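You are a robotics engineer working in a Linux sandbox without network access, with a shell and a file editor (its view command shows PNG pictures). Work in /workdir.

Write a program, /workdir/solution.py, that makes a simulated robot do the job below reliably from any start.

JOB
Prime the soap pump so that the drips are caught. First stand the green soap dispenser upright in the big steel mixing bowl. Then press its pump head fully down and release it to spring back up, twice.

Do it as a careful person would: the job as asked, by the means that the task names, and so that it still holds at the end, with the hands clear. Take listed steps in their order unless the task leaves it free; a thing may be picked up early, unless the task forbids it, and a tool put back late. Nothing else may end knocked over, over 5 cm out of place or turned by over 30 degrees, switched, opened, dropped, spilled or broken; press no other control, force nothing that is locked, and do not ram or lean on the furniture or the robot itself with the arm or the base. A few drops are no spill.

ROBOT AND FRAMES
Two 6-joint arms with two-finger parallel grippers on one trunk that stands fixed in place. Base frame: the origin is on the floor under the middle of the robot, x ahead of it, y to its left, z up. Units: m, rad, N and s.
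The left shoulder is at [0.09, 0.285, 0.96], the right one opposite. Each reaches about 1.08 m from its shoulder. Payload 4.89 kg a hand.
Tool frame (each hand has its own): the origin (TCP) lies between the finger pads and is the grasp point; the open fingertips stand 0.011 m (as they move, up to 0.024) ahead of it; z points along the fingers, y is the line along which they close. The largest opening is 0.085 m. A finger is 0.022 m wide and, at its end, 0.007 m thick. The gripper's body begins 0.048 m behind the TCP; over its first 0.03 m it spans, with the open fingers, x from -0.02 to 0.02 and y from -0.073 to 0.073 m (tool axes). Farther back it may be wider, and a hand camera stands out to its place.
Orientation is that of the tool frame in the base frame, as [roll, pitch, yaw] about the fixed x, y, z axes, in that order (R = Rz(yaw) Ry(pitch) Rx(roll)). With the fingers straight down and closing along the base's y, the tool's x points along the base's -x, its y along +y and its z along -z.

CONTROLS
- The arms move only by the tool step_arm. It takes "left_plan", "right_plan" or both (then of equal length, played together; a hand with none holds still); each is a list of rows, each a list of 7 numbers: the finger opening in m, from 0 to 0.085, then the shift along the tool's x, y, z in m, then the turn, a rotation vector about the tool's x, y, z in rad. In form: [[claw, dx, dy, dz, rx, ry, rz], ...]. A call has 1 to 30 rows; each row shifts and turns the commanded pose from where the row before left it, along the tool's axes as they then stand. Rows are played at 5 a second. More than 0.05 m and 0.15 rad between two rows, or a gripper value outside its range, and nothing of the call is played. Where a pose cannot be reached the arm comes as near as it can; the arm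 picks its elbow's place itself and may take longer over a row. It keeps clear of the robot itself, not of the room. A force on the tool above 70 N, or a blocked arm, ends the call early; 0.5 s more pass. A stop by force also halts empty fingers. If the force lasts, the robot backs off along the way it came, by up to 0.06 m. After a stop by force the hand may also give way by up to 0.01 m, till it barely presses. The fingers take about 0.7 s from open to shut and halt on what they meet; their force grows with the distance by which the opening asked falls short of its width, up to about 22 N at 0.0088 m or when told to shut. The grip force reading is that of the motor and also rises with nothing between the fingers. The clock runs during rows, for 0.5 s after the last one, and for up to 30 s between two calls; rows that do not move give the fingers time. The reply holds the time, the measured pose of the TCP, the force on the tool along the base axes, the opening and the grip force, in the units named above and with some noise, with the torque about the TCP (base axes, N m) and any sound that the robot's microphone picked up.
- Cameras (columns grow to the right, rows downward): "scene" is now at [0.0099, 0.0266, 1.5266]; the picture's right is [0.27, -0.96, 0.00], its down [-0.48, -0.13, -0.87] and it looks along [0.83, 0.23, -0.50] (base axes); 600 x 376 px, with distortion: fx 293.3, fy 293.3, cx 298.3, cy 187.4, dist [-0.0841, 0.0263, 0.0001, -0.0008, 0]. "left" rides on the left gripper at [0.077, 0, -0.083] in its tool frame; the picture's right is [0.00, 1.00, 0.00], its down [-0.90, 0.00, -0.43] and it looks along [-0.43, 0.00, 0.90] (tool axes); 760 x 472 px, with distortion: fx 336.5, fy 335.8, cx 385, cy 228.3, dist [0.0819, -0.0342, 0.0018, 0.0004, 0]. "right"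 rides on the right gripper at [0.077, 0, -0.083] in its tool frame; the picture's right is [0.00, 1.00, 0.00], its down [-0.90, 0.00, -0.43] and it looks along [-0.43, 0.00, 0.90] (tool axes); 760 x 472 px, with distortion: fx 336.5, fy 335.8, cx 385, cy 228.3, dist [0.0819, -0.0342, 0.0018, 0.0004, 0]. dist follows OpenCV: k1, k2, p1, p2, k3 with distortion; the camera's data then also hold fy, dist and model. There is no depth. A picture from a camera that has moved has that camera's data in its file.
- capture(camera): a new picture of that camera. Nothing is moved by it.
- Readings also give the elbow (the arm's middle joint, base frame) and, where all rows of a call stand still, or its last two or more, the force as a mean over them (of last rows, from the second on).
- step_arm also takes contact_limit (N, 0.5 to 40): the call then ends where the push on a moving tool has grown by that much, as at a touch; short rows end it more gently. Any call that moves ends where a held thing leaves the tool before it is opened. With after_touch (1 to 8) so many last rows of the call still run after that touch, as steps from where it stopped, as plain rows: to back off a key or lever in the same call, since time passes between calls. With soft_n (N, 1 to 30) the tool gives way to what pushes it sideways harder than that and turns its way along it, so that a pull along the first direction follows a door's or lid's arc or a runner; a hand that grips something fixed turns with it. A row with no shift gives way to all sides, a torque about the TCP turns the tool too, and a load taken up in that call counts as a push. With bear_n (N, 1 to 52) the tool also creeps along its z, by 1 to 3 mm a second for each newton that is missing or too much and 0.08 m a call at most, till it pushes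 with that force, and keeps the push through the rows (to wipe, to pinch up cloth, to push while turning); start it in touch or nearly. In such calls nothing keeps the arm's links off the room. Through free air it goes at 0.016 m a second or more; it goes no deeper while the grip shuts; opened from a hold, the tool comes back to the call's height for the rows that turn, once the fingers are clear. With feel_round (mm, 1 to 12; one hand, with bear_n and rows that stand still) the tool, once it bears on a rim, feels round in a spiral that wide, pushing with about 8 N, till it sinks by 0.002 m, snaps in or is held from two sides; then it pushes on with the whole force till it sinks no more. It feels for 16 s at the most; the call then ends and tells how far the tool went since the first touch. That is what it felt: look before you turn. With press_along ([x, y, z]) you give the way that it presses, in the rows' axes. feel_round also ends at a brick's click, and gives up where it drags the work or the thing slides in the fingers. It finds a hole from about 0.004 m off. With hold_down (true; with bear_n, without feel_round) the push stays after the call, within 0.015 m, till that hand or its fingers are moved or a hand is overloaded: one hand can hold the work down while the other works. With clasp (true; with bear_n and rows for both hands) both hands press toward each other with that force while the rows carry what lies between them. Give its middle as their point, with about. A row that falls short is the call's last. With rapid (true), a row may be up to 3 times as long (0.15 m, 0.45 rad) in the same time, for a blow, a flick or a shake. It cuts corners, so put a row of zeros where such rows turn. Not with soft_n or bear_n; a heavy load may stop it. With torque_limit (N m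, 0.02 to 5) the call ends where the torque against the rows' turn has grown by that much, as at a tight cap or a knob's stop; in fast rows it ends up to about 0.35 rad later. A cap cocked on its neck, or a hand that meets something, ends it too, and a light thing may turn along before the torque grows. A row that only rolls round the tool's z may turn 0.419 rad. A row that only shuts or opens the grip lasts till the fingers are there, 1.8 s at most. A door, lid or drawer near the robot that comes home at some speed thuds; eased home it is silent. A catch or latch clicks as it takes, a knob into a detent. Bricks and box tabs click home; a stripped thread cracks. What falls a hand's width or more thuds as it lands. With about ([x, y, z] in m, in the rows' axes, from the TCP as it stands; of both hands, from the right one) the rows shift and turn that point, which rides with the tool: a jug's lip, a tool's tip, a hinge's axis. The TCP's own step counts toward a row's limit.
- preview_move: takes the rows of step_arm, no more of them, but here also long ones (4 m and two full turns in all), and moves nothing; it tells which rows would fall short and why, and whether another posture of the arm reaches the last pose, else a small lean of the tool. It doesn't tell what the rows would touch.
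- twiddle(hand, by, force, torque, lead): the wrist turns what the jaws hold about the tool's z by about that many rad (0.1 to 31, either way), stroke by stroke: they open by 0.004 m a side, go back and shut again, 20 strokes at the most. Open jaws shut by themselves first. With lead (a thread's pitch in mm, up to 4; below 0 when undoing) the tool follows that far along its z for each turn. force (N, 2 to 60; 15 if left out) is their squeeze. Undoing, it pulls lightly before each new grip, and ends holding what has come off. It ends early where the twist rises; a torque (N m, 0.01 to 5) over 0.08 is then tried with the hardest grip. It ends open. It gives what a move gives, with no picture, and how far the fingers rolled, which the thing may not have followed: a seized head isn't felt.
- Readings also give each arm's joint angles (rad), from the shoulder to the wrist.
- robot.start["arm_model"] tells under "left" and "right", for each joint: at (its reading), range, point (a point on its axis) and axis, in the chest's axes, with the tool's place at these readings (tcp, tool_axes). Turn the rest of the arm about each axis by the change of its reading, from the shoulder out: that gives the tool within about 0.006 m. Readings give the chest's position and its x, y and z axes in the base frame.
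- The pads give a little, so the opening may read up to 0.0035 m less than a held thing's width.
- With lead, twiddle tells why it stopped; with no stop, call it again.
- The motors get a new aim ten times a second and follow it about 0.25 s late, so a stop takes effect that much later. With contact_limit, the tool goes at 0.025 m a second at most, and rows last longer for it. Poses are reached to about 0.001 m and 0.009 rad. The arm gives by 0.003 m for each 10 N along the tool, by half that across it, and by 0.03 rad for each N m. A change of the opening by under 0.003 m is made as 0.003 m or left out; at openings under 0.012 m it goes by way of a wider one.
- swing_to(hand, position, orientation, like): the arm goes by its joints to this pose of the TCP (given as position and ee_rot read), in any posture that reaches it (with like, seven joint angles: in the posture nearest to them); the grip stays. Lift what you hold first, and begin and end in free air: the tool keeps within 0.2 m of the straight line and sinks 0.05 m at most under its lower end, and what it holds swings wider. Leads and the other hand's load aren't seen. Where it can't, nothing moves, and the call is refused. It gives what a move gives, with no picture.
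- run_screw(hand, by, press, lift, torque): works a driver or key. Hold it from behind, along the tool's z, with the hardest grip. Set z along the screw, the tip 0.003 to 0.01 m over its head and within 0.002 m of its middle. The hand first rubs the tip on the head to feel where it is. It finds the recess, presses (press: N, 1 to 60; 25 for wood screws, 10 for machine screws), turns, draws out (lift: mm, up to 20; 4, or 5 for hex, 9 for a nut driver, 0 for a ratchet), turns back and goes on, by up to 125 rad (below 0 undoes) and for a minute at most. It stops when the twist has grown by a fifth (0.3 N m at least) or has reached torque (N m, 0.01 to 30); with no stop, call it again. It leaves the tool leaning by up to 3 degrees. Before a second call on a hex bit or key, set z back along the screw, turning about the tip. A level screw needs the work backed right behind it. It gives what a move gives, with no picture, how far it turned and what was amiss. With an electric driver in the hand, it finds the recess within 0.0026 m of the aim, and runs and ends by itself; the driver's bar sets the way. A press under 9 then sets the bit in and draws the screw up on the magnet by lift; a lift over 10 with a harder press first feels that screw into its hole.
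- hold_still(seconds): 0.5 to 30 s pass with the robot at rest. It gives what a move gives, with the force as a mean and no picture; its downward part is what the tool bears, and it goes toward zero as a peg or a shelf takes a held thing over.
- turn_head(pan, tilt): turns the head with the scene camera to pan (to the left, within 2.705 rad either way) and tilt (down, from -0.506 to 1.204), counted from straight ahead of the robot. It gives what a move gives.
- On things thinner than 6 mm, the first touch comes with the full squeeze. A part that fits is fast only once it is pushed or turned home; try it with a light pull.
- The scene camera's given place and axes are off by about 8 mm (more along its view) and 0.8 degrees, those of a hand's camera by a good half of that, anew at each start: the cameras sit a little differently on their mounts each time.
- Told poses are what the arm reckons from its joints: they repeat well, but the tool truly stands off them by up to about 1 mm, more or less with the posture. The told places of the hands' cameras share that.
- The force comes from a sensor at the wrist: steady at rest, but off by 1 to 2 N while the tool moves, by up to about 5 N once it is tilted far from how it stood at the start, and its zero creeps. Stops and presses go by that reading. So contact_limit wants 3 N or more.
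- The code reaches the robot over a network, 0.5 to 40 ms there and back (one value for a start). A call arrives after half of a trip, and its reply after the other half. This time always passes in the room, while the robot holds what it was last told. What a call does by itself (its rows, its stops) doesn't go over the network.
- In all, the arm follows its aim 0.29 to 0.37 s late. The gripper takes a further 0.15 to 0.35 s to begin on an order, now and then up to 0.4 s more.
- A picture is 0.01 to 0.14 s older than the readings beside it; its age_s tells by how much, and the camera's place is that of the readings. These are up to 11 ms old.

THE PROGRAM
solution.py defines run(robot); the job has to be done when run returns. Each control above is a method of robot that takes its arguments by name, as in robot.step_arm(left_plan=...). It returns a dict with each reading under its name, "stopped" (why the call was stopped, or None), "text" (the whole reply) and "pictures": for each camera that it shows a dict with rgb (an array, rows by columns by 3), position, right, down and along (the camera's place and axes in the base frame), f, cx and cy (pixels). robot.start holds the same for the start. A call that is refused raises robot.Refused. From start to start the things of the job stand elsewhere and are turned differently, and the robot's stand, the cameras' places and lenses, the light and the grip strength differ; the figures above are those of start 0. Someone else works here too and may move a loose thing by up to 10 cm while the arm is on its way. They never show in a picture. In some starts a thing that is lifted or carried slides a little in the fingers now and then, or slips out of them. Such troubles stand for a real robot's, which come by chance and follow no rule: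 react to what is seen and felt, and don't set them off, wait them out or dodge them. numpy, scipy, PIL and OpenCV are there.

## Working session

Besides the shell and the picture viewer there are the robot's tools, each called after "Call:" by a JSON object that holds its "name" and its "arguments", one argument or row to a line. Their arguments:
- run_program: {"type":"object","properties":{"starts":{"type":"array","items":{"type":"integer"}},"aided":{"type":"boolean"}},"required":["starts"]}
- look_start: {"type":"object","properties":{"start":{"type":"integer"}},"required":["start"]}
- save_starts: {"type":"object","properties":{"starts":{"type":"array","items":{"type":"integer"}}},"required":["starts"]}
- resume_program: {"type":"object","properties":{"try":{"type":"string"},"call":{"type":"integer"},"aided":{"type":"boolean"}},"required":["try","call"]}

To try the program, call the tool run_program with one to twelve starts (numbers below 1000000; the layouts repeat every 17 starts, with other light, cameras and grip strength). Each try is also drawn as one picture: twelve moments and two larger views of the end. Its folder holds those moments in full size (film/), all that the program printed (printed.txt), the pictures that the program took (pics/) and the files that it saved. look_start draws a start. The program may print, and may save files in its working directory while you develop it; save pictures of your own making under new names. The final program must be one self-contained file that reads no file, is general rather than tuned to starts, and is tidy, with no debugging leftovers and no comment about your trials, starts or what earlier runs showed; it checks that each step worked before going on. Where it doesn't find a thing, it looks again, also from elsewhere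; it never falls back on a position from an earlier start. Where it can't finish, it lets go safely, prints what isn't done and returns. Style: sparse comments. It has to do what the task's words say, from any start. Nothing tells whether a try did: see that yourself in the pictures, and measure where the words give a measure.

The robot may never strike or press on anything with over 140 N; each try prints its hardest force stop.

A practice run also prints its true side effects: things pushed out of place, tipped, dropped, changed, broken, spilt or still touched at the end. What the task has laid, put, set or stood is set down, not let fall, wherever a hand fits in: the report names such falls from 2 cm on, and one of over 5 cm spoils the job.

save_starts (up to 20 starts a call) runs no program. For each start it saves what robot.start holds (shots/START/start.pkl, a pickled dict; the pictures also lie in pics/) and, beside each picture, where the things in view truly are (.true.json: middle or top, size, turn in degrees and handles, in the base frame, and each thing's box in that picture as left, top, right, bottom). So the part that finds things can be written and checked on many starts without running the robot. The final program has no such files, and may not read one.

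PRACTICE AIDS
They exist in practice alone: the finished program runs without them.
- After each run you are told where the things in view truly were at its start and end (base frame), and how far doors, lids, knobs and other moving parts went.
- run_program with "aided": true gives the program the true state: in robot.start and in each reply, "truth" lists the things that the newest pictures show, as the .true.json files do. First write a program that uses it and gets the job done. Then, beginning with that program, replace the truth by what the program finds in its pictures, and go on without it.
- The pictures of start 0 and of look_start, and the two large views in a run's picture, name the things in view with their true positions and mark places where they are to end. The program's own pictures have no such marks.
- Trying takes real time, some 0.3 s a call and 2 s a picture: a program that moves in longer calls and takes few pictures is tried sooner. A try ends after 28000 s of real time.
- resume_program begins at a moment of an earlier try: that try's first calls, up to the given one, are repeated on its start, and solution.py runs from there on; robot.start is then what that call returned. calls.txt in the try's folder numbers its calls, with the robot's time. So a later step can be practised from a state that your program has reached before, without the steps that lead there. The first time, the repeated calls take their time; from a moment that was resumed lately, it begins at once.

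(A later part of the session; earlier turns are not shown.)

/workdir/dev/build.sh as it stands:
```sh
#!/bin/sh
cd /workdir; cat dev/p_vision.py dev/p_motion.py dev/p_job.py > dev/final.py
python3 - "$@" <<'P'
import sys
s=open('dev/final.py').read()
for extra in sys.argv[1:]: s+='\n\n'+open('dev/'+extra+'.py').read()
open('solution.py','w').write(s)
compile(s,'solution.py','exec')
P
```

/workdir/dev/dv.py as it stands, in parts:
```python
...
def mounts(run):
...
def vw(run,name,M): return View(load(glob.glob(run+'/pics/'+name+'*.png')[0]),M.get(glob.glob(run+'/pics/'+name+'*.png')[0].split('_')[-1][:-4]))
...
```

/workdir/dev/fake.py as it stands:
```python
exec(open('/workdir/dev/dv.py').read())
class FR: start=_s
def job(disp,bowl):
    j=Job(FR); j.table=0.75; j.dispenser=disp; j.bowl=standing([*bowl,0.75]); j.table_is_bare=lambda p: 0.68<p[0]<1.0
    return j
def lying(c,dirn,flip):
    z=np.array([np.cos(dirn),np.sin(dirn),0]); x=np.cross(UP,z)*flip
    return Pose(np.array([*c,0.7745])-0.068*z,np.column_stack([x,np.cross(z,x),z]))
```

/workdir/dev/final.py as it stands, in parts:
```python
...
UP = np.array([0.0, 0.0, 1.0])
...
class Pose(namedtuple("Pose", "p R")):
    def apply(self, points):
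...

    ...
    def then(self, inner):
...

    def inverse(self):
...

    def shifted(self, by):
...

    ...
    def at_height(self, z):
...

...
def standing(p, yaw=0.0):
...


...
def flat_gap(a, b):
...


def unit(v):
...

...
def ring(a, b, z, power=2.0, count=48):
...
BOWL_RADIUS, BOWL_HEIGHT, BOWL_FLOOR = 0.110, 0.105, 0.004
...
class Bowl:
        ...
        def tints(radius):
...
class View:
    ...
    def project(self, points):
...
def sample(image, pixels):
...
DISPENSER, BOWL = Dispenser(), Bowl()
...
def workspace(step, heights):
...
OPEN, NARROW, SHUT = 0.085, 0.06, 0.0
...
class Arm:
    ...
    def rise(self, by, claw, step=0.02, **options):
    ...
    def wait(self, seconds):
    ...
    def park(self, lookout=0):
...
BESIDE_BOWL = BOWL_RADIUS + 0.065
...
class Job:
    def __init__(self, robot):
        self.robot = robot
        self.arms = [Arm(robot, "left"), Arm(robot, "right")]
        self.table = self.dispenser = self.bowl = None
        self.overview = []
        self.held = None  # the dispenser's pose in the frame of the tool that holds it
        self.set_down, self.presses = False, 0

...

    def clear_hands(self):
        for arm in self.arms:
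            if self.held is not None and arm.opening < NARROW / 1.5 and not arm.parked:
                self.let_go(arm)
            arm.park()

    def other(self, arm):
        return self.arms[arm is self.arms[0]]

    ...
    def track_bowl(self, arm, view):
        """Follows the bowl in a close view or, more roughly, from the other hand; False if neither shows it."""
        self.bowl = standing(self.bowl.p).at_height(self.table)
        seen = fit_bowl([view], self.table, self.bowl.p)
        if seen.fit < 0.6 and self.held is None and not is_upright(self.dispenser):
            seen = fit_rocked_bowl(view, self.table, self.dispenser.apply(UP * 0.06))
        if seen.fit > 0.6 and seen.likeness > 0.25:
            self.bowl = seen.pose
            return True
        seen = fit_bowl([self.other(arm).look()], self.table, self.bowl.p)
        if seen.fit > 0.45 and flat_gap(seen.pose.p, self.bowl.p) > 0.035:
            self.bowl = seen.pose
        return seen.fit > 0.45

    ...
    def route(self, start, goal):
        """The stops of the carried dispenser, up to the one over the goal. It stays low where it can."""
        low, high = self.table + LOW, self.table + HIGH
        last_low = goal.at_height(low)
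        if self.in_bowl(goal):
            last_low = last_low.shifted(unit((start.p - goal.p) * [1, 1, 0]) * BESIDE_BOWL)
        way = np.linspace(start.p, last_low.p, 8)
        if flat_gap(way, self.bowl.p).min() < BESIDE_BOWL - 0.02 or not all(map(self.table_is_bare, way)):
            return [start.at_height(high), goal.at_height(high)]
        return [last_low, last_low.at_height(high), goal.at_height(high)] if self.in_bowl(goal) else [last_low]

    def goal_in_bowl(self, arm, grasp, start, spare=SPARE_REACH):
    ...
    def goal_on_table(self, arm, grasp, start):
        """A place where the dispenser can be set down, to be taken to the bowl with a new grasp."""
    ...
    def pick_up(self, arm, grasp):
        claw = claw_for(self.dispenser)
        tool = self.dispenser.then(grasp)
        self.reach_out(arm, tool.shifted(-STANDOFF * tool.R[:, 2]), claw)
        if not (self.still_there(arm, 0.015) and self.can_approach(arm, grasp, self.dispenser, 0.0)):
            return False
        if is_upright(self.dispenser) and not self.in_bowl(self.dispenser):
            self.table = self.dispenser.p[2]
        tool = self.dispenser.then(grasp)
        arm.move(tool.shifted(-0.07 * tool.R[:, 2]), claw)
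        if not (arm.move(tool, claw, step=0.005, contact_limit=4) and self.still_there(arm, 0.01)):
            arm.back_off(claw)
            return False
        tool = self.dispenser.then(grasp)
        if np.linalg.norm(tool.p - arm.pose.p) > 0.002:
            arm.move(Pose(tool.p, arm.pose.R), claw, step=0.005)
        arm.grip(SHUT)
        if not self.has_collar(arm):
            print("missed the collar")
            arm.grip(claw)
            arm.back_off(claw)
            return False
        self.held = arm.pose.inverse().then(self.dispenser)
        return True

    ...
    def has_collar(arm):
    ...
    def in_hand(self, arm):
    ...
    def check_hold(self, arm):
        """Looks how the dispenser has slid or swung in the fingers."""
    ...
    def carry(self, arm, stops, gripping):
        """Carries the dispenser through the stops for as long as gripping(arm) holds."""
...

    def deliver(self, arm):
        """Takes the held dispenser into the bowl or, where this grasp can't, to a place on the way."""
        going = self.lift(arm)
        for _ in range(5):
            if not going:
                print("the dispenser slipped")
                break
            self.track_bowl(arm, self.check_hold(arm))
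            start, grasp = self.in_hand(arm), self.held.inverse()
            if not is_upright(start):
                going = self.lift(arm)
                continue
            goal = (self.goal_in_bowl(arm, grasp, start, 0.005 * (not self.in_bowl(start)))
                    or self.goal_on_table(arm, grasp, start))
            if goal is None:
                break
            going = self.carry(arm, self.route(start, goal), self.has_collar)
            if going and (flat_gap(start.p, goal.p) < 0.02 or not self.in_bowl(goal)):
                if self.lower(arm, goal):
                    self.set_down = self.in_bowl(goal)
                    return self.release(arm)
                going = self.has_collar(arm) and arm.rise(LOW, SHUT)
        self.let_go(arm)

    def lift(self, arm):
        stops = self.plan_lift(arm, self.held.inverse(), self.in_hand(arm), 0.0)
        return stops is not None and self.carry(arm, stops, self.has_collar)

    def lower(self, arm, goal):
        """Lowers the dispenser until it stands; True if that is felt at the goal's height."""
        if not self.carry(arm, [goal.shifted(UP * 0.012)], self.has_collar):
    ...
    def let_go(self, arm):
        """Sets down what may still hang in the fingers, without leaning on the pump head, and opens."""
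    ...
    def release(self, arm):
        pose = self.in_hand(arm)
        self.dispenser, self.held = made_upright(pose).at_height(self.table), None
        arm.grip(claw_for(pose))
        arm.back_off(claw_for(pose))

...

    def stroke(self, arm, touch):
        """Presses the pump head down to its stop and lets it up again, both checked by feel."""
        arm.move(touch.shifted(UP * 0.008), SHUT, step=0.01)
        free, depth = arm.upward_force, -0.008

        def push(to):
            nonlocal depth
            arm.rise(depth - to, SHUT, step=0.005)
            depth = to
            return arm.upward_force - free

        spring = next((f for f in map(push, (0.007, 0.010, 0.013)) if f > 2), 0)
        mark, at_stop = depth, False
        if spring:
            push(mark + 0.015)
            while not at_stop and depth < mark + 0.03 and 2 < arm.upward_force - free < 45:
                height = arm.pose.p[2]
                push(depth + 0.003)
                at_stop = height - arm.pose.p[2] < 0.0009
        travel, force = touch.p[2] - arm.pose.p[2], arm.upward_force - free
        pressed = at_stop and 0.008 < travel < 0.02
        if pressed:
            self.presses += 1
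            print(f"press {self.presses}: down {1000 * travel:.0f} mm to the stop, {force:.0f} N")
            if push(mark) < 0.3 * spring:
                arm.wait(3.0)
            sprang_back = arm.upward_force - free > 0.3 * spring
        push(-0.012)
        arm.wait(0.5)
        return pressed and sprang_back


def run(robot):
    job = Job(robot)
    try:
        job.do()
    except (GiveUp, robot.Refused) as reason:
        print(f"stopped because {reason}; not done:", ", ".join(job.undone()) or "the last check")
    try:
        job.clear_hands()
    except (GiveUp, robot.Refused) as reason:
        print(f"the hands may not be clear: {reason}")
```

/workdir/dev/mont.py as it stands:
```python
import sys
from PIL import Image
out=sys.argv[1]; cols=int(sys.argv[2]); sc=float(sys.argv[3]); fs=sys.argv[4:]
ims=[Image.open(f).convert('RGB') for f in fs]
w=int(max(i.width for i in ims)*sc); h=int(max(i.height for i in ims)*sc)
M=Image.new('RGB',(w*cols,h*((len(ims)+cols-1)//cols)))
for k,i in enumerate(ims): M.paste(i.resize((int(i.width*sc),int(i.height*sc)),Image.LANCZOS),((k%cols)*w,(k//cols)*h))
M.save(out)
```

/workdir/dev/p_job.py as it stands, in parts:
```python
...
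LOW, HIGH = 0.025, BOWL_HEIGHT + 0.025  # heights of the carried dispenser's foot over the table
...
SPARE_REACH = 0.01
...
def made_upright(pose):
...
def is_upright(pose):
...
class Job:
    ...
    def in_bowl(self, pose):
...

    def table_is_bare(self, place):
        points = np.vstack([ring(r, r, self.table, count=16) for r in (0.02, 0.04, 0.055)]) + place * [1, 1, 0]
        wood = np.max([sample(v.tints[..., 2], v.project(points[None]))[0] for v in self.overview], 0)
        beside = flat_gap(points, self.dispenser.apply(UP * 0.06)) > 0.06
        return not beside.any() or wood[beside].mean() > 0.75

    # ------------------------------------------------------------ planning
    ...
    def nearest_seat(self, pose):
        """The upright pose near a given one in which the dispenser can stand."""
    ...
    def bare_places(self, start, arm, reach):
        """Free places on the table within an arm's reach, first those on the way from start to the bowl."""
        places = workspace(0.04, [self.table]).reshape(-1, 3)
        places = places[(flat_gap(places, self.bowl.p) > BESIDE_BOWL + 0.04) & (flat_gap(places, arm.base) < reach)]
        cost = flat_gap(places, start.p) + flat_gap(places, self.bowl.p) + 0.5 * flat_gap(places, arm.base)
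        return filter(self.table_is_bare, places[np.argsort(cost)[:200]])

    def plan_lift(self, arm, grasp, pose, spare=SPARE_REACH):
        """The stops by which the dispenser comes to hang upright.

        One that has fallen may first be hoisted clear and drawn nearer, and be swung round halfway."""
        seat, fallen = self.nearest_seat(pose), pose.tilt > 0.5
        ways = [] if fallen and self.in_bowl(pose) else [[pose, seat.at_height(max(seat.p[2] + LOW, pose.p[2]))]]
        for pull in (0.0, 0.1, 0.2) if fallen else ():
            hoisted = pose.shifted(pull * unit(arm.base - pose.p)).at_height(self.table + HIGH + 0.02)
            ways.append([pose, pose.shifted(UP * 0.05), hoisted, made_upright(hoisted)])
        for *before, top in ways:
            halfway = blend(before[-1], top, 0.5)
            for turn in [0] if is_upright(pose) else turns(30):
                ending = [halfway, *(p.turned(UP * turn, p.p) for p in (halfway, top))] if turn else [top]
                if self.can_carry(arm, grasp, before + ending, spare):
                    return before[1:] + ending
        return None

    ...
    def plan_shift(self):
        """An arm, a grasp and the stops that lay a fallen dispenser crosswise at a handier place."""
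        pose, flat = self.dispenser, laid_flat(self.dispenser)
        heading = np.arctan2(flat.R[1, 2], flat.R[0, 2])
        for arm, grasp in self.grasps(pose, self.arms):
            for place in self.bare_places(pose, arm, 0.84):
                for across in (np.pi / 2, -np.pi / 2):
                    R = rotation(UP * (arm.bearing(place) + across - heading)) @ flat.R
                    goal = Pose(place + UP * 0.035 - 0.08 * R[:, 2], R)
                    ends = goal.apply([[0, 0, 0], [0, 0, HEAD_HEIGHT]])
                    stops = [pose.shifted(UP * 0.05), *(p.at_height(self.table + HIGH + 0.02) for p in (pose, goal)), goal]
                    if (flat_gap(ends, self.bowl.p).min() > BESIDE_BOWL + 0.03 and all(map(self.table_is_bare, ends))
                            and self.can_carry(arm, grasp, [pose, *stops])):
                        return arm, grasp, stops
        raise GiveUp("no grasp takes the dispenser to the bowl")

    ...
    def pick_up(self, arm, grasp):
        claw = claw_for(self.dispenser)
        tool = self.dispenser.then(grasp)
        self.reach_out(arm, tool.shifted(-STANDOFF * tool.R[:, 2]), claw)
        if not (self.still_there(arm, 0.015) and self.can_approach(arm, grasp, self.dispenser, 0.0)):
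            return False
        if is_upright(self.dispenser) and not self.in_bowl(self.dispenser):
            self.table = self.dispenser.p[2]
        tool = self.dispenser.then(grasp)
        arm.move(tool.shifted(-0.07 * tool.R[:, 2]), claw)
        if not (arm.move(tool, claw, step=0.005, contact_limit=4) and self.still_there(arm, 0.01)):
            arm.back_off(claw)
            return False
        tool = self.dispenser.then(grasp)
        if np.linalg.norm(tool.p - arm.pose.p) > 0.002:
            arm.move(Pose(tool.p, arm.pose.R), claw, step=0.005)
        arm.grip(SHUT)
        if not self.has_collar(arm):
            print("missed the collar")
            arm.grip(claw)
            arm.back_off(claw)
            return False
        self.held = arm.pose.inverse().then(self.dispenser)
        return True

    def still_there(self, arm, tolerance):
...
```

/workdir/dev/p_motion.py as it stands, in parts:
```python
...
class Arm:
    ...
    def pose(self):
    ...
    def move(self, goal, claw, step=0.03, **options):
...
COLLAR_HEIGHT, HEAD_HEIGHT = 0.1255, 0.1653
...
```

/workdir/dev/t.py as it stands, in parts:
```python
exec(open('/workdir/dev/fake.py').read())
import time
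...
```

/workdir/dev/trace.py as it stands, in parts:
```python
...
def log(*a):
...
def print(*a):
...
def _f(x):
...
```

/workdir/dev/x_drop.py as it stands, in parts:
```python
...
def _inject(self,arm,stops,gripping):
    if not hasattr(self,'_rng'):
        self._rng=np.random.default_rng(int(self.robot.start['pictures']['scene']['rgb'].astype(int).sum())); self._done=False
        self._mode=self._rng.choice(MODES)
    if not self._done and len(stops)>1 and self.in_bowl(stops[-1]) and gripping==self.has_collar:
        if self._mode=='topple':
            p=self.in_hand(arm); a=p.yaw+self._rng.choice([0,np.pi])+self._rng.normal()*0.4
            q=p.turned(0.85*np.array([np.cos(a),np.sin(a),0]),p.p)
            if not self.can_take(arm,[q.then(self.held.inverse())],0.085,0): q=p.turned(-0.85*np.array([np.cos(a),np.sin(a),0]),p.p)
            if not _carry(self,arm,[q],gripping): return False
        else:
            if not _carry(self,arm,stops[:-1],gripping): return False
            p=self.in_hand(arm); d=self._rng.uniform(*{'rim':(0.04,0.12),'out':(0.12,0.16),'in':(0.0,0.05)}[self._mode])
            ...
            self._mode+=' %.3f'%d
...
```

View /workdir/runs/018_start13/film.png

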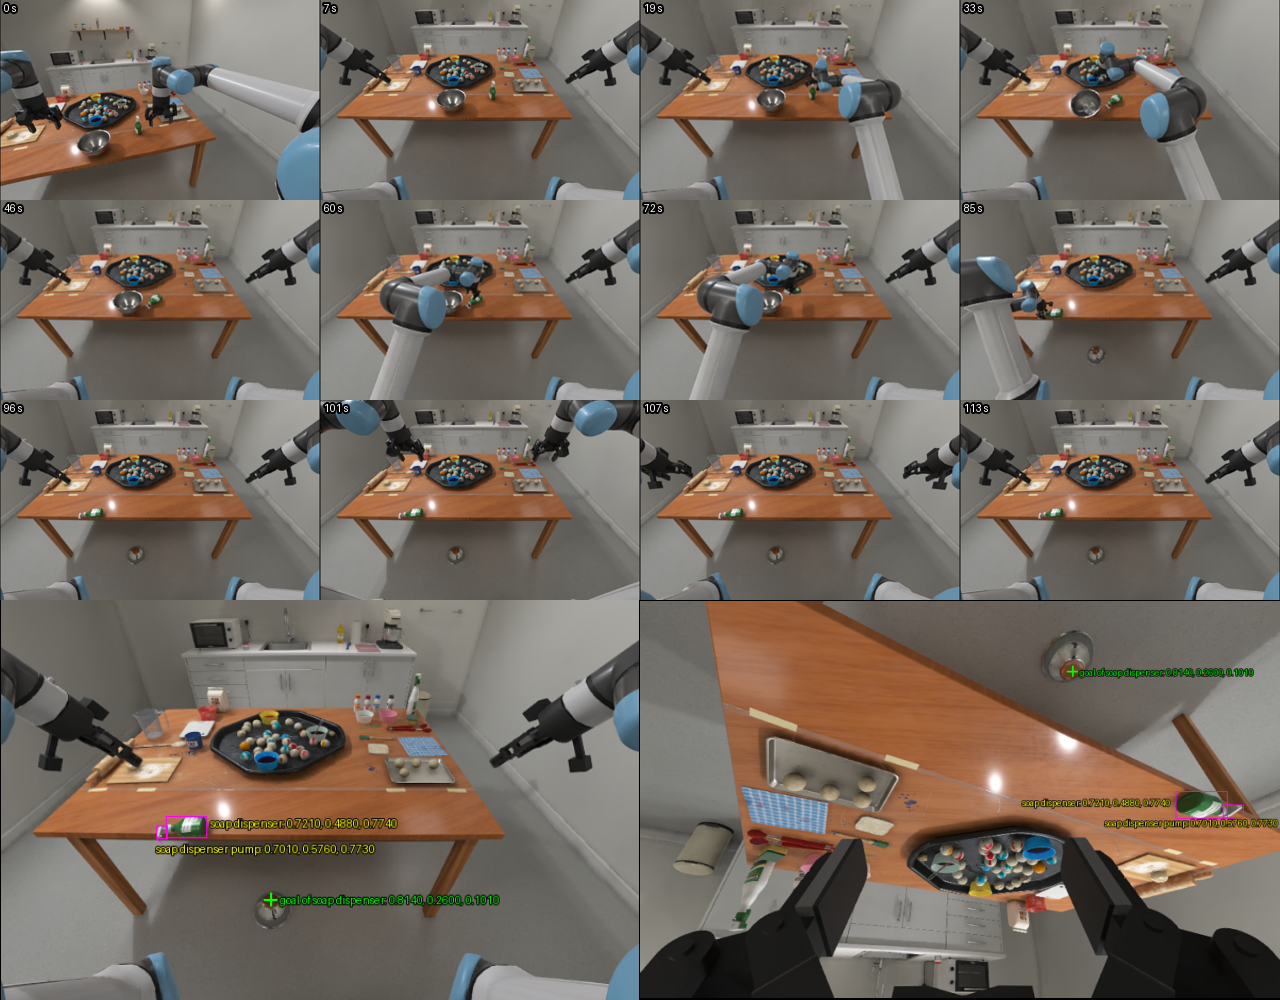

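```bash
cd /workdir; f(){ sed -n '/FORCED/,$p' runs/018_start$1/log.txt | grep -v 'fit_standing\|fit_lying\|fit_leaning\|find_dispenser\|carry ->\|> move' | cut -c1-${3:-190} | sed -n $2p; echo; }; f 2 6,34; f 5 6,18 150; f 0 6,100 130 | tail -8
```

```text
 58  92.2        truth left ([0.841, 0.31, 0.812], 176.0, 87) ([0.838, 0.32, 0.802], 0)
 60  94.2        truth left ([0.841, 0.31, 0.812], 176.0, 87) ([0.838, 0.32, 0.802], 0)
 60  94.2    recognise -> S([0.834 0.242 0.809 y-10 t89] fit0.86 like1.36) 1.2s
 60  94.2    fit_bowl -> S([0.839 0.320 0.748 y0 t0] fit0.98 like0.87) 
 60  94.2    goal_on_table -> None 
 60  94.2    goal_on_table -> None 
 60  94.2    goal_on_table -> None 
 60  94.2    goal_on_table -> None 
 60  94.2    goal_on_table -> None 
 60  94.2    goal_on_table -> None 
 60  94.2    goal_on_table -> None 
 60  94.2    goal_on_table -> [0.680 0.540 0.748 y41 t0] 
 60  94.2 > pick_up left [-0.000 -0.008 0.127 y-90 t100]
 62 101.7        truth left ([0.841, 0.31, 0.812], 176.0, 87) ([0.838, 0.32, 0.802], 0)
 62 101.7    fit_about -> S([0.835 0.241 0.802 y-9 t85] fit0.80 like0.97) 
 65 107.1        truth left ([0.841, 0.31, 0.812], 176.0, 87) ([0.838, 0.32, 0.802], 0)
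 65 107.1    fit_about -> S([0.838 0.240 0.804 y-9 t86] fit0.80 like0.85) 
 66 109.5        step l 5 [0.8441, 0.3664, 0.8211] F [-0.2, 0.3, -0.4] o 0.0304 
 66 109.5    pick_up -> True 
 66 109.5 > carry left ([0.838 0.240 0.854 y-9 t86],[0.646 0.284 0.898 y-9 t86],[0.646 0.284 0.898 y-9 t43],[0.646 0.284 0.898 y21 t43],[0.646 0.284 0.898 y21 t0])
 67 111.1        step l 5 [0.844, 0.3664, 0.8704] F [0.4, 0.2, -2.5] o 0.0304 
 68 113.1        step l 7 [0.7381, 0.3904, 0.8952] F [0.1, -0.5, -2.2] o 0.0304 
 69 114.9        step l 6 [0.6523, 0.411, 0.9157] F [0.3, 0.0, -3.5] o 0.0304 
 70 117.3        step l 9 [0.651, 0.3654, 0.9975] F [-2.6, -1.0, -2.6] o 0.0304 
 71 119.4        step l 7 [0.6095, 0.3566, 0.9965] F [-2.4, -1.1, -2.3] o 0.0304 
 72 122.0        step l 9 [0.6492, 0.2769, 1.0246] F [-4.6, -3.5, 0.3] o 0.0304 
 73 122.0        truth left ([0.635, 0.308, 0.974], -153.0, 32) ([0.713, 0.319, 0.803], 3)
 73 122.0    fit_held -> S([0.624 0.344 0.916 y27 t32] fit0.70 like0.86) 
 73 122.0    fit_bowl -> S([0.719 0.321 0.748 y0 t0] fit0.43 like0.02) 

 30  48.9        truth left ([0.788, 0.175, 0.812], 15.0, 89) ([0.785, 0.185, 0.802], 0)
 30  48.9    recognise -> S([0.807 0.109 0.810 y-165 t90] fit0.84 like1.43) 1.1s
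 30  48.9    fit_bowl -> S([0.785 0.186 0.749 y0 t0] fit0.92 like0.91) 
 30  48.9    goal_on_table -> None 
 30  48.9    goal_on_table -> None 
 30  48.9    goal_on_table -> None 
 30  48.9    goal_on_table -> None 
 30  48.9    goal_on_table -> None 
 30  48.9    goal_on_table -> [0.680 0.380 0.749 y-154 t0] 
 30  48.9 > pick_up left [0.000 0.008 0.127 y90 t100]
 32  54.8        truth left ([0.788, 0.175, 0.812], 15.0, 89) ([0.785, 0.185, 0.802], 0)
 32  54.8    fit_about -> S([0.807 0.109 0.812 y-163 t89] fit0.73 like1.09) 
 35  60.0        truth left ([0.788, 0.175, 0.812], 15.0, 89) ([0.785, 0.185, 0.802], 0)

 91 152.9    recognise -> S([0.996 0.222 0.717 y-149 t26] fit0.31 like1.24) 1.2s
 93 156.8        truth left ([0.949, 0.199, 0.825], 92.0, 45) ([0.952, 0.216, 0.82], 47)
 93 156.8    recognise -> S([0.943 0.149 0.777 y-91 t46] fit0.83 like1.11) 1.1s
 93 156.8    fit_bowl -> S([1.094 0.215 0.750 y0 t0] fit0.27 like0.15) 
 93 156.8    fit_rocked_bowl -> S([0.960 0.252 0.777 y3 t48] fit0.69 like0.43) 
 93 156.8 PRINT stopped because no grasp takes the dispenser to the bowl; not done: standing the dispenser in the bowl, press 1 of
 94 162.2 cpu 17.7
```

```bash
cd /workdir; sed -n '/FORCED/,$p' runs/018_start5/log.txt | grep 'fit_about\|stopped\|pick_up left' | cut -c1-130 | head -9; ls runs/018_start5/pics/*.png | sed 's/.*\///' | sed -n 14,22p | tr '\n' ' '; F=$(ls runs/018_start5/pics/*left.png | sed -n '7,9p'); python3 dev/mont.py /tmp/m.png 3 0.55 $F
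```

```text
 30  48.9 > pick_up left [0.000 0.008 0.127 y90 t100]
 32  54.8    fit_about -> S([0.807 0.109 0.812 y-163 t89] fit0.73 like1.09) 
 35  60.0    fit_about -> S([0.810 0.115 0.796 y-163 t76] fit0.47 like0.77) 
 40  67.0 > pick_up left [0.000 0.008 0.127 y90 t100]
 42  73.2    fit_about -> S([0.807 0.109 0.813 y-163 t89] fit0.74 like1.06) 
 45  78.6    fit_about -> S([0.802 0.112 0.796 y-168 t76] fit0.51 like0.82) 
 50  85.7 > pick_up left [0.000 0.008 0.127 y90 t100]
 52  92.2    fit_about -> S([0.807 0.109 0.812 y-163 t90] fit0.72 like1.07) 
 55  97.3    fit_about -> S([0.811 0.107 0.792 y-168 t76] fit0.47 like0.88) 
040_left.png 044_left.png 048_left.png 050_left.png 053_left.png 057_left.png 061_left.png 063_left.png 066_left.png 
```

View /tmp/m.png

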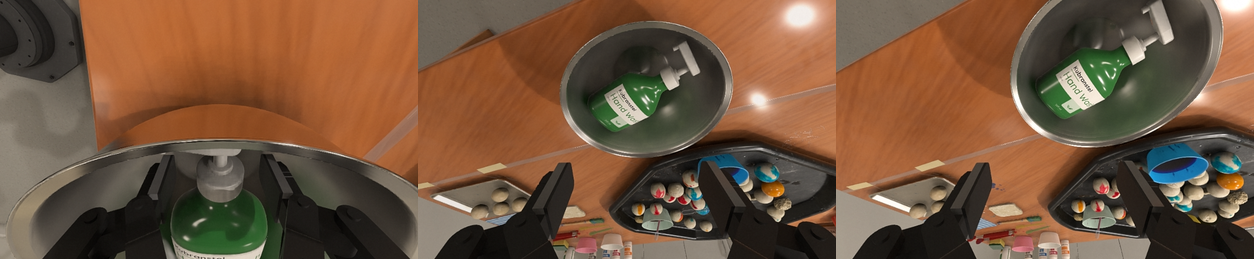

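```bash
cd /workdir; cat > dev/ed.py <<'E'
def rep(s,a,b):
    assert s.count(a)==1,(s.count(a),a)
    return s.replace(a,b)
def cut(s,a,b,new):
    i=s.index(a); j=s.index(b,i); return s[:i]+new+s[j:]
E
python3 - <<'E'
exec(open('dev/ed.py').read())
s=open('dev/p_job.py').read()
s=rep(s,'''    def table_is_bare(self, place):
        points = np.vstack([ring(r, r, self.table, count=16) for r in (0.02, 0.04, 0.055)]) + place * [1, 1, 0]
        wood = np.max([sample(v.tints[..., 2], v.project(points[None]))[0] for v in self.overview], 0)
        beside = flat_gap(points, self.dispenser.apply(UP * 0.06)) > 0.06
        return not beside.any() or wood[beside].mean() > 0.75
''','''    def table_is_bare(self, place, radii=(0.02, 0.04, 0.055), share=0.75):
        points = np.vstack([ring(r, r, self.table, count=16) for r in radii]) + place * [1, 1, 0]
        wood = np.max([sample(v.tints[..., 2], v.project(points[None]))[0] for v in self.overview], 0)
        beside = flat_gap(points, self.dispenser.apply(UP * 0.06)) > 0.06
        return not beside.any() or wood[beside].mean() > share

    def is_roomy(self, place):
        return self.table_is_bare(place) and self.table_is_bare(place, (0.07, 0.085), 0.85)
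''')
s=rep(s,"return filter(self.table_is_bare, places","return filter(self.is_roomy, places")
s=cut(s,"    def plan_lift(","        for *before, top in ways:",'''    def hoist(self, pose):
        """The stops that draw a fallen dispenser out of the bowl, or from under its rim, and up above it."""
        free = pose.shifted(0.05 * self.bowl.R[:, 2])
        if not self.in_bowl(pose):
            outward = min((pose.apply(DISPENSER.points) - self.bowl.p) * [1, 1, 0], key=np.linalg.norm)
            free = pose.shifted(unit(outward) * max(BOWL_RADIUS + 0.02 - np.linalg.norm(outward), 0) + 0.005 * UP)
        return [free, free.at_height(self.table + HIGH + 0.025)]

    def plan_lift(self, arm, grasp, pose, spare=SPARE_REACH):
        """The stops by which the dispenser comes to hang upright.

        One that has fallen may first be hoisted and drawn nearer, and be swung round halfway."""
        seat, fallen, ways = self.nearest_seat(pose), pose.tilt > 0.5, []
        if not fallen or flat_gap(pose.p, self.bowl.p) > BOWL_RADIUS + HEAD_HEIGHT:
            ways.append([pose, seat.at_height(max(seat.p[2] + LOW, pose.p[2]))])
        if fallen:
            free, up = self.hoist(pose)
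            for pull in (0.0, 0.07, 0.14):
                drawn = up.shifted(pull * unit((arm.base - up.p) * [1, 1, 0]))
                if not pull or self.in_bowl(drawn) or self.is_roomy(drawn.p):
                    ways.append([pose, free, up, drawn, made_upright(drawn)])
''')
s=rep(s,"stops = [pose.shifted(UP * 0.05), *(p.at_height(self.table + HIGH + 0.02) for p in (pose, goal)), goal]","stops = [free, up, goal.at_height(up.p[2]), goal]")
s=rep(s,"        heading = np.arctan2(flat.R[1, 2], flat.R[0, 2])\n","        heading, (free, up) = np.arctan2(flat.R[1, 2], flat.R[0, 2]), self.hoist(pose)\n")
s=rep(s,'''        if not (arm.move(tool, claw, step=0.005, contact_limit=4) and self.still_there(arm, 0.01)):
''','''        arrived = arm.move(tool, claw, step=0.005, contact_limit=4)
        if not arrived or (is_upright(self.dispenser) and not self.still_there(arm, 0.01)):
''')
open('dev/p_job.py','w').write(s)
s=open('dev/fake.py').read().replace("j.table_is_bare=lambda p: 0.68<p[0]<1.0","j.table_is_bare=lambda p,r=(0.055,),s=0: 0.65+r[-1]*0.7<p[0]<1.02-r[-1]*0.7"); open('dev/fake.py','w').write(s)
E
sh dev/build.sh trace x_m x_drop; timeout 550 python3 dev/t.py
cat > dev/t2.py <<'E'
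exec(open('/workdir/dev/fake.py').read())
ims=[]
for run in ['runs/015_start%d'%k for k in (104,111,107,103)]+['runs/016_start114','runs/016_start116']:
    M=mounts(run); j=Job(FR); j.table=0.75
    j.overview=[vw(run,'006',M),vw(run,'007',M),vw(run,'005',M)]; j.dispenser=standing([0,0,0.75])
    v=j.overview[2]; im=np.clip(v.rgb,0,255).astype(np.uint8).copy()
    for p in workspace(0.04,[0.75]).reshape(-1,3):
        if p[0]<1.05 and j.table_is_bare(p): cv2.circle(im,tuple(map(int,v.project(p))),1,(0,255,0) if j.is_roomy(p) else (0,0,255),-1)
    ims.append(im[90:230,90:510])
Image.fromarray(np.vstack([np.hstack(ims[:3]),np.hstack(ims[3:])])).save('/tmp/m.png')
E
python3 dev/t2.py
```

```text
479
(0.85, 0.05) 0:sh+(0s) 45:sh+(0s) 90:ok3(0s) 113:ok6(0s) 135:ok6(0s) 270:ok6(0s) 315:sh+(0s)
(0.93, -0.15) 0:sh+(0s) 45:sh+(0s) 90:sh+(0s) 113:ok3(0s) 135:ok6(0s) 270:ok6(0s) 315:sh+(0s)
(0.98, 0.1) 0:NO(0s) 45:NO(0s) 90:NO(0s) 113:sh+(0s) 135:sh+(0s) 270:NO(0s) 315:NO(0s)
(0.89, 0.024) 0:sh+(0s) 45:NO(0s) 90:NO(0s) 113:NO(0s) 135:NO(0s) 270:ok6(0s) 315:sh+(0s)
```

View /tmp/m.png

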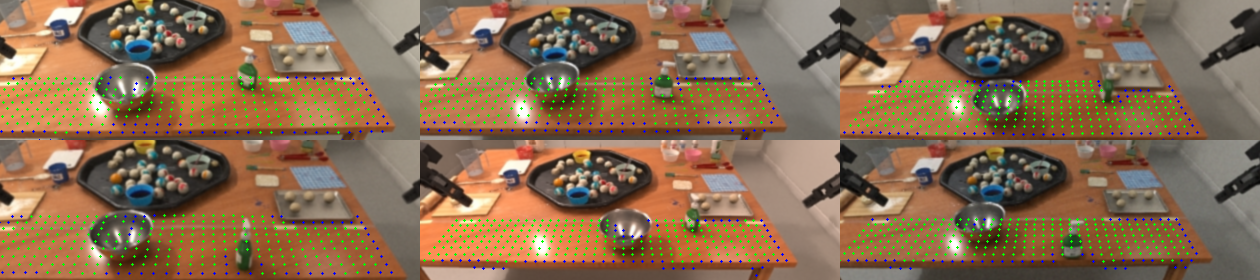

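```bash
cd /workdir; sed -i 's/(0.07, 0.085), 0.85/(0.085, 0.1), 0.85/' dev/p_job.py; sh dev/build.sh trace x_m x_drop
```

```text
(no output)
```

Call:
{"name": "run_program", "arguments": {
  "starts": [1,2,5,6,13,16],
  "aided": true
}}

```text
start 1: the program ran to its end; ended at 206 s after 113 calls; force stops 0; side effects: none; picture: runs/019_start1/film.png
truly, at the start (base frame, m): soap dispenser middle [0.78, -0.118, 0.818], turned 178.0 degrees; mixing bowl top [0.845, 0.3, 0.754], turned 93.0 degrees; soap dispenser pump middle [0.79, -0.118, 0.908], slid to -0.0 (shut 0.0, open 0.013); steel mixing bowl middle [0.845, 0.3, 0.802], turned 93.0 degrees
truly, at the end (base frame, m): soap dispenser middle [0.856, 0.32, 0.822], turned 138.0 degrees; soap dispenser pump middle [0.864, 0.313, 0.912], slid to -0.0 (shut 0.0, open 0.013)
truly, parts that move: soap dispenser pump slides from 0 (shut) to 13 (open) mm: -0 at the start, -0 to 13 on the way, -0 at the end
FORCED rim 0.106
the dispenser slipped
press 1: down 15 mm to the stop, 21 N
press 2: down 15 mm to the stop, 21 N

start 2: the program ran to its end; ended at 388 s after 177 calls; force stops 0; side effects: none; picture: runs/019_start2/film.png
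truly, at the start (base frame, m): soap dispenser middle [0.947, -0.163, 0.818], turned -131.0 degrees; mixing bowl top [0.854, 0.288, 0.754], turned -50.0 degrees; soap dispenser pump middle [0.953, -0.156, 0.908], slid to -0.0 (shut 0.0, open 0.013)
truly, at the end (base frame, m): soap dispenser middle [0.828, 0.321, 0.822], turned -136.0 degrees; soap dispenser pump middle [0.835, 0.328, 0.912], slid to -0.0 (shut 0.0, open 0.013)
truly, parts that move: soap dispenser pump slides from 0 (shut) to 13 (open) mm: -0 at the start, -0 to 13 on the way, -0 at the end
the dispenser slipped
the dispenser slipped
FORCED rim 0.099
the dispenser slipped
the dispenser isn't where it was
press 1: down 16 mm to the stop, 20 N
press 2: down 16 mm to the stop, 22 N

start 5: the program ran to its end; ended at 119 s after 64 calls; force stops 0; side effects: mixing bowl tipped; soap tipped; mixing bowl was pushed out of place; soap was dropped, not set down; soap dispenser was let fall 12 cm into its place; picture: runs/019_start5/film.png
truly, at the start (base frame, m): soap dispenser middle [0.9, -0.282, 0.818], turned 0.0 degrees; mixing bowl top [0.787, 0.188, 0.754], turned 10.0 degrees; soap dispenser pump middle [0.89, -0.282, 0.908], slid to -0.0 (shut 0.0, open 0.013); steel mixing bowl middle [0.787, 0.188, 0.802], turned 10.0 degrees
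truly, at the end (base frame, m): soap dispenser middle [0.707, 0.211, 0.818], turned -84.0 degrees; soap dispenser pump middle [0.767, 0.228, 0.883], slid to 0.0002 (shut 0.0, open 0.013)
truly, parts that move: soap dispenser pump slides from 0 (shut) to 13 (open) mm: -0 at the start, -0 to 2 on the way, 0.2 at the end
FORCED rim 0.093
the dispenser slipped
stopped because no grasp takes the dispenser to the bowl; not done: standing the dispenser in the bowl, press 1 of the pump, press 2 of the pump

start 6: the program ran to its end; ended at 233 s after 133 calls; force stops 0; side effects: none; picture: runs/019_start6/film.png
truly, at the start (base frame, m): soap dispenser middle [0.904, -0.273, 0.818], turned -126.0 degrees; mixing bowl top [0.832, 0.287, 0.754], turned -54.0 degrees; soap dispenser pump middle [0.91, -0.265, 0.908], slid to -0.0 (shut 0.0, open 0.013)
truly, at the end (base frame, m): soap dispenser middle [0.842, 0.31, 0.822], turned 119.0 degrees; soap dispenser pump middle [0.846, 0.301, 0.912], slid to -0.0 (shut 0.0, open 0.013)
truly, parts that move: soap dispenser pump slides from 0 (shut) to 13 (open) mm: -0 at the start, -0 to 13 on the way, -0 at the end
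FORCED rim 0.092
the dispenser slipped
the dispenser slipped
press 1: down 15 mm to the stop, 17 N
press 2: down 15 mm to the stop, 23 N

start 13: the program ran to its end; ended at 58 s after 32 calls; force stops 0; side effects: soap tipped; soap was dropped, not set down; picture: runs/019_start13/film.png
truly, at the start (base frame, m): soap dispenser middle [0.941, -0.116, 0.818], turned 11.0 degrees; mixing bowl top [0.817, 0.206, 0.754], turned 2.0 degrees; soap dispenser pump middle [0.931, -0.118, 0.908], slid to -0.0 (shut 0.0, open 0.013)
truly, at the end (base frame, m): soap dispenser middle [0.955, -0.074, 0.774], turned 29.0 degrees; soap dispenser pump middle [0.989, -0.157, 0.773], slid to -0.0 (shut 0.0, open 0.013)
truly, parts that move: soap dispenser pump slides from 0 (shut) to 13 (open) mm: -0 at the start, -0 to -0 on the way, -0 at the end
FORCED rim 0.106
the dispenser slipped
stopped because no grasp takes the dispenser to the bowl; not done: standing the dispenser in the bowl, press 1 of the pump, press 2 of the pump

start 16: the simulator could not run this start; take another
```

```bash
cd /workdir; cat > dev/moved.py <<'E'
import glob,re,numpy as np
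n=0;worst=[]
for d in sorted(glob.glob('runs/0[1-9]*_start*')):
    try: T=open(d+'/log.txt').read()
    except: continue
    a=re.search(r'survey -> \(\[ *(\S+) +(\S+) +(\S+?) *\],\[ *(\S+) +(\S+)',T); b=re.search(r'(?s)fit_about -> S\(\[(\S+) (\S+)[^\n]*\n(?:(?!fit_about).)*?pick_up -> True',T)
    if a and b:
        n+=1; worst.append((round(min(np.hypot(float(a[1])-float(b[1]),float(a[2])-float(b[2])),np.hypot(float(a[4])-float(b[1]),float(a[5])-float(b[2]))),3),d[5:]))
print(n,sorted(worst)[-5:])
E
python3 dev/moved.py; grep -l "isn't where" runs/0[1-9]*/log.txt; sed -n '/FORCED/,$p' runs/019_start2/log.txt | grep  'pick_up\|PRINT\|recognise\|plan_shift\|fit_about\|rocked' | cut -c1-140
```

```text
73 [(np.float64(0.019), '015_start101'), (np.float64(0.02), '015_start103'), (np.float64(0.023), '015_start100'), (np.float64(0.025), '016_start113'), (np.float64(0.027), '011_start8')]
runs/017_start5/log.txt
runs/018_start5/log.txt
runs/019_start2/log.txt
 58  85.7 PRINT FORCED rim 0.099
 61  92.6 PRINT the dispenser slipped
 67 101.7    recognise -> S([0.848 0.249 0.788 y3 t83] fit0.62 like1.28) 
 69 105.4    recognise -> S([0.836 0.287 0.766 y89 t46] fit0.46 like1.03) 
 71 110.0    recognise -> S([0.843 0.245 0.796 y3 t84] fit0.70 like1.04) 
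 71 110.0    fit_rocked_bowl -> S([0.783 0.364 0.765 y-11 t42] fit0.27 like0.21) 
 72 110.0 > pick_up left [0.001 -0.007 0.128 y-80 t110]
 74 114.4    fit_about -> S([0.835 0.248 0.803 y4 t84] fit0.79 like1.02) 
 77 122.0    pick_up -> True 
 99 155.4    recognise -> S([0.789 0.354 0.785 y-73 t83] fit0.67 like1.72) 
 99 155.4    fit_rocked_bowl -> S([0.816 0.325 0.785 y4 t49] fit0.74 like0.38) 
 99 155.4    plan_shift -> (left,[0.003 -0.007 0.128 y110 t110],([0.775 0.389 0.818 y-73 t83],[0.775 0.389 0.905 y-73 t83],[0.782 0.543 0.90
 99 155.4 > pick_up left [0.003 -0.007 0.128 y110 t110]
101 190.0    fit_about -> S([0.794 0.352 0.785 y-89 t84] fit0.45 like1.19) 
101 190.0 PRINT the dispenser isn't where it was
101 190.0    pick_up -> False 
103 194.8    recognise -> S([0.800 0.358 0.776 y16 t81] fit0.93 like1.82) 1.0s
103 194.8    fit_rocked_bowl -> S([0.819 0.331 0.783 y-5 t47] fit0.82 like0.81) 
103 194.8    plan_shift -> (left,[-0.000 -0.008 0.128 y90 t110],([0.785 0.391 0.810 y16 t81],[0.785 0.391 0.905 y16 t81],[0.782 0.543 0.905 
103 194.8 > pick_up left [-0.000 -0.008 0.128 y90 t110]
105 229.6    fit_about -> S([0.799 0.359 0.761 y16 t76] fit0.83 like1.68) 
105 229.6    pick_up -> False 
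107 234.8    recognise -> S([0.801 0.358 0.776 y16 t81] fit0.93 like1.83) 1.2s
107 234.8    fit_rocked_bowl -> S([0.819 0.330 0.783 y-7 t47] fit0.80 like0.74) 
107 234.8    plan_shift -> (left,[-0.000 -0.008 0.128 y90 t110],([0.785 0.391 0.810 y16 t81],[0.785 0.391 0.905 y16 t81],[0.782 0.543 0.905 
107 234.8 > pick_up left [-0.000 -0.008 0.128 y90 t110]
109 269.8    fit_about -> S([0.799 0.360 0.761 y16 t76] fit0.80 like1.67) 
109 269.8    pick_up -> False 
111 275.0    recognise -> S([0.810 0.363 0.761 y12 t78] fit0.64 like1.69) 1.2s
113 279.1    recognise -> S([0.800 0.357 0.776 y17 t81] fit0.89 like1.38) 1.1s
113 279.1    fit_rocked_bowl -> S([0.829 0.336 0.775 y-1 t45] fit0.65 like0.34) 
113 279.1 > pick_up left [-0.001 -0.007 0.130 y80 t120]
115 285.1    fit_about -> S([0.802 0.358 0.768 y17 t79] fit0.80 like1.70) 
118 292.7    pick_up -> True 
134 320.0    recognise -> S([0.740 0.648 0.749 y43 t0] fit0.86 like1.54) 
134 320.0 > pick_up left [-0.003 0.000 0.133 y0 t160]
136 322.7    fit_about -> S([0.740 0.648 0.749 y44 t0] fit0.91 like1.62) 
139 328.1    fit_about -> S([0.740 0.647 0.749 y44 t1] fit0.88 like1.46) 
140 330.6    pick_up -> True 
155 353.2    recognise -> S([0.826 0.322 0.753 y44 t1] fit0.85 like1.14) 
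157 355.6    fit_about -> S([0.827 0.322 0.755 y44 t0] fit0.88 like1.13) 
162 363.6 PRINT press 1: down 16 mm to the stop, 20 N
170 375.8 PRINT press 2: down 16 mm to the stop, 22 N
176 384.1    recognise -> S([0.826 0.323 0.753 y44 t1] fit0.84 like1.15) 
```

```bash
cd /workdir; python3 - <<'E'
exec(open('dev/ed.py').read())
s=open('dev/p_job.py').read()
s=rep(s,"        self.held = None  # the dispenser's pose in the frame of the tool that holds it\n","        self.holder = self.held = None  # the arm that holds the dispenser, and its pose in that tool's frame\n")
s=cut(s,"    def clear_hands(self):","    def other(",'''    def clear_hands(self):
        if self.holder:
            self.let_go(self.holder)
        for arm in self.arms:
            arm.park()

''')
s=rep(s,"if seen.fit < 0.6 and self.held is None and not is_upright(self.dispenser):","if seen.fit < 0.6 and not self.holder and not is_upright(self.dispenser):")
s=rep(s,"        self.held = arm.pose.inverse().then(self.dispenser)\n","        self.holder, self.held = arm, arm.pose.inverse().then(self.dispenser)\n")
s=rep(s,"        self.dispenser, self.held = made_upright(pose).at_height(self.table), None\n","        self.dispenser, self.holder = made_upright(pose).at_height(self.table), None\n")
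s=rep(s,'''        if flat_gap(way, self.bowl.p).min() < BESIDE_BOWL - 0.02 or not all(map(self.table_is_bare, way)):
''','''        gaps = flat_gap(way, self.bowl.p)
        blocked = gaps.min() < min(gaps[0], BESIDE_BOWL - 0.02) or not all(map(self.table_is_bare, way))
        if blocked or self.in_bowl(start) or start.p[2] > low + 0.03:
''')
s=cut(s,"    def deliver(self, arm):","    def lift(self, arm):",'''    def deliver(self, arm):
        """Takes the held dispenser into the bowl or, where this grasp can't, to a place on the way.

        It goes leg by leg, with a look at the hold and at the bowl before each."""
        going = self.lift(arm)
        for _ in range(8):
            if not going:
                break
            self.track_bowl(arm, self.check_hold(arm))
            start, grasp = self.in_hand(arm), self.held.inverse()
            if not is_upright(start):
                going = self.lift(arm)
                continue
            spare = 0.0 if self.in_bowl(start) else SPARE_REACH / 2
            goal = self.goal_in_bowl(arm, grasp, start, spare) or self.goal_on_table(arm, grasp, start)
            if goal is None:
                break
            stops = self.route(start, goal)
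            leg = next((i + 1 for i, stop in enumerate(stops) if flat_gap(stop.p, start.p) > 0.02), None)
            going = self.carry(arm, stops[:leg], self.has_collar)
            if going and leg is None:
                if self.lower(arm, goal):
                    self.set_down = self.in_bowl(goal)
                    self.release(arm)
                    return
                going = self.has_collar(arm) and arm.rise(LOW, SHUT)
        print("this grasp leads no further" if self.has_collar(arm) else "the dispenser slipped")
        self.let_go(arm)

''')
s=cut(s,"    def stroke(self, arm, touch):","def run(robot):",'''    def stroke(self, arm, touch):
        """Presses the pump head down to its stop and lets it up again; True if both were felt."""
        arm.move(touch.shifted(UP * 0.008), SHUT, step=0.01)
        free, depth = arm.upward_force, -0.008

        def push(to):
            nonlocal depth
            arm.rise(depth - to, SHUT, step=0.005)
            depth = to
            return arm.upward_force - free

        spring = next((f for f in map(push, (0.007, 0.010, 0.013)) if f > 2), 0)
        on_spring, at_stop, sprang_back = depth, False, False
        force = push(on_spring + 0.015) if spring else 0
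        while not at_stop and depth < on_spring + 0.03 and 2 < force < 45:
            height = arm.pose.p[2]
            force = push(depth + 0.003)
            at_stop = height - arm.pose.p[2] < 0.0009
        travel = touch.p[2] - arm.pose.p[2]
        if at_stop and 0.006 < travel < 0.022:
            self.presses += 1
            print(f"press {self.presses}: down {1000 * travel:.0f} mm to the stop, {force:.0f} N")
            if push(on_spring) < 0.3 * spring:
                arm.wait(3.0)
            sprang_back = arm.upward_force - free > 0.3 * spring
        push(-0.012)
        arm.wait(0.5)
        return sprang_back


''')
open('dev/p_job.py','w').write(s)
s=open('dev/x_drop.py').read()
s=s.replace("len(stops)>1 and self.in_bowl(stops[-1])","len(stops)>2 and self.in_bowl(stops[-1]) and is_upright(self.in_hand(arm))"); open('dev/x_drop.py','w').write(s)
E
cat > dev/x_move.py <<'E'
_md=Job.move_dispenser; _dl=Job.deliver; _pr=Job.prime
def _shift(self,d):
    if not hasattr(self,'_r2'): self._r2=np.random.default_rng(int(self.robot.start['pictures']['scene']['rgb'].astype(int).sum()))
    a=self._r2.uniform(0,6.283); return self._r2.uniform(0.03,d)*np.array([np.cos(a),np.sin(a),0])
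def _md2(self):
    if not hasattr(self,'_m1'):
        self._m1=1; s=_shift(self,0.1); self.dispenser=self.dispenser.shifted(s); log('FAKE dispenser',_f(s))
    return _md(self)
def _dl2(self,arm):
    if not hasattr(self,'_m2'):
        self._m2=1; s=_shift(self,0.1); self.bowl=self.bowl.shifted(s); log('FAKE bowl',_f(s))
    return _dl(self,arm)
def _pr2(self):
    if not hasattr(self,'_m3'):
        self._m3=1; s=_shift(self,0.1); self.bowl=self.bowl.shifted(s); self.dispenser=self.dispenser.shifted(s); log('FAKE both',_f(s))
    return _pr(self)
Job.move_dispenser=_md2; Job.deliver=_dl2; Job.prime=_pr2
E
sh dev/build.sh trace x_move; awk 'length>120{print FILENAME": "FNR}' dev/final.py
```

```text
(no output)
```

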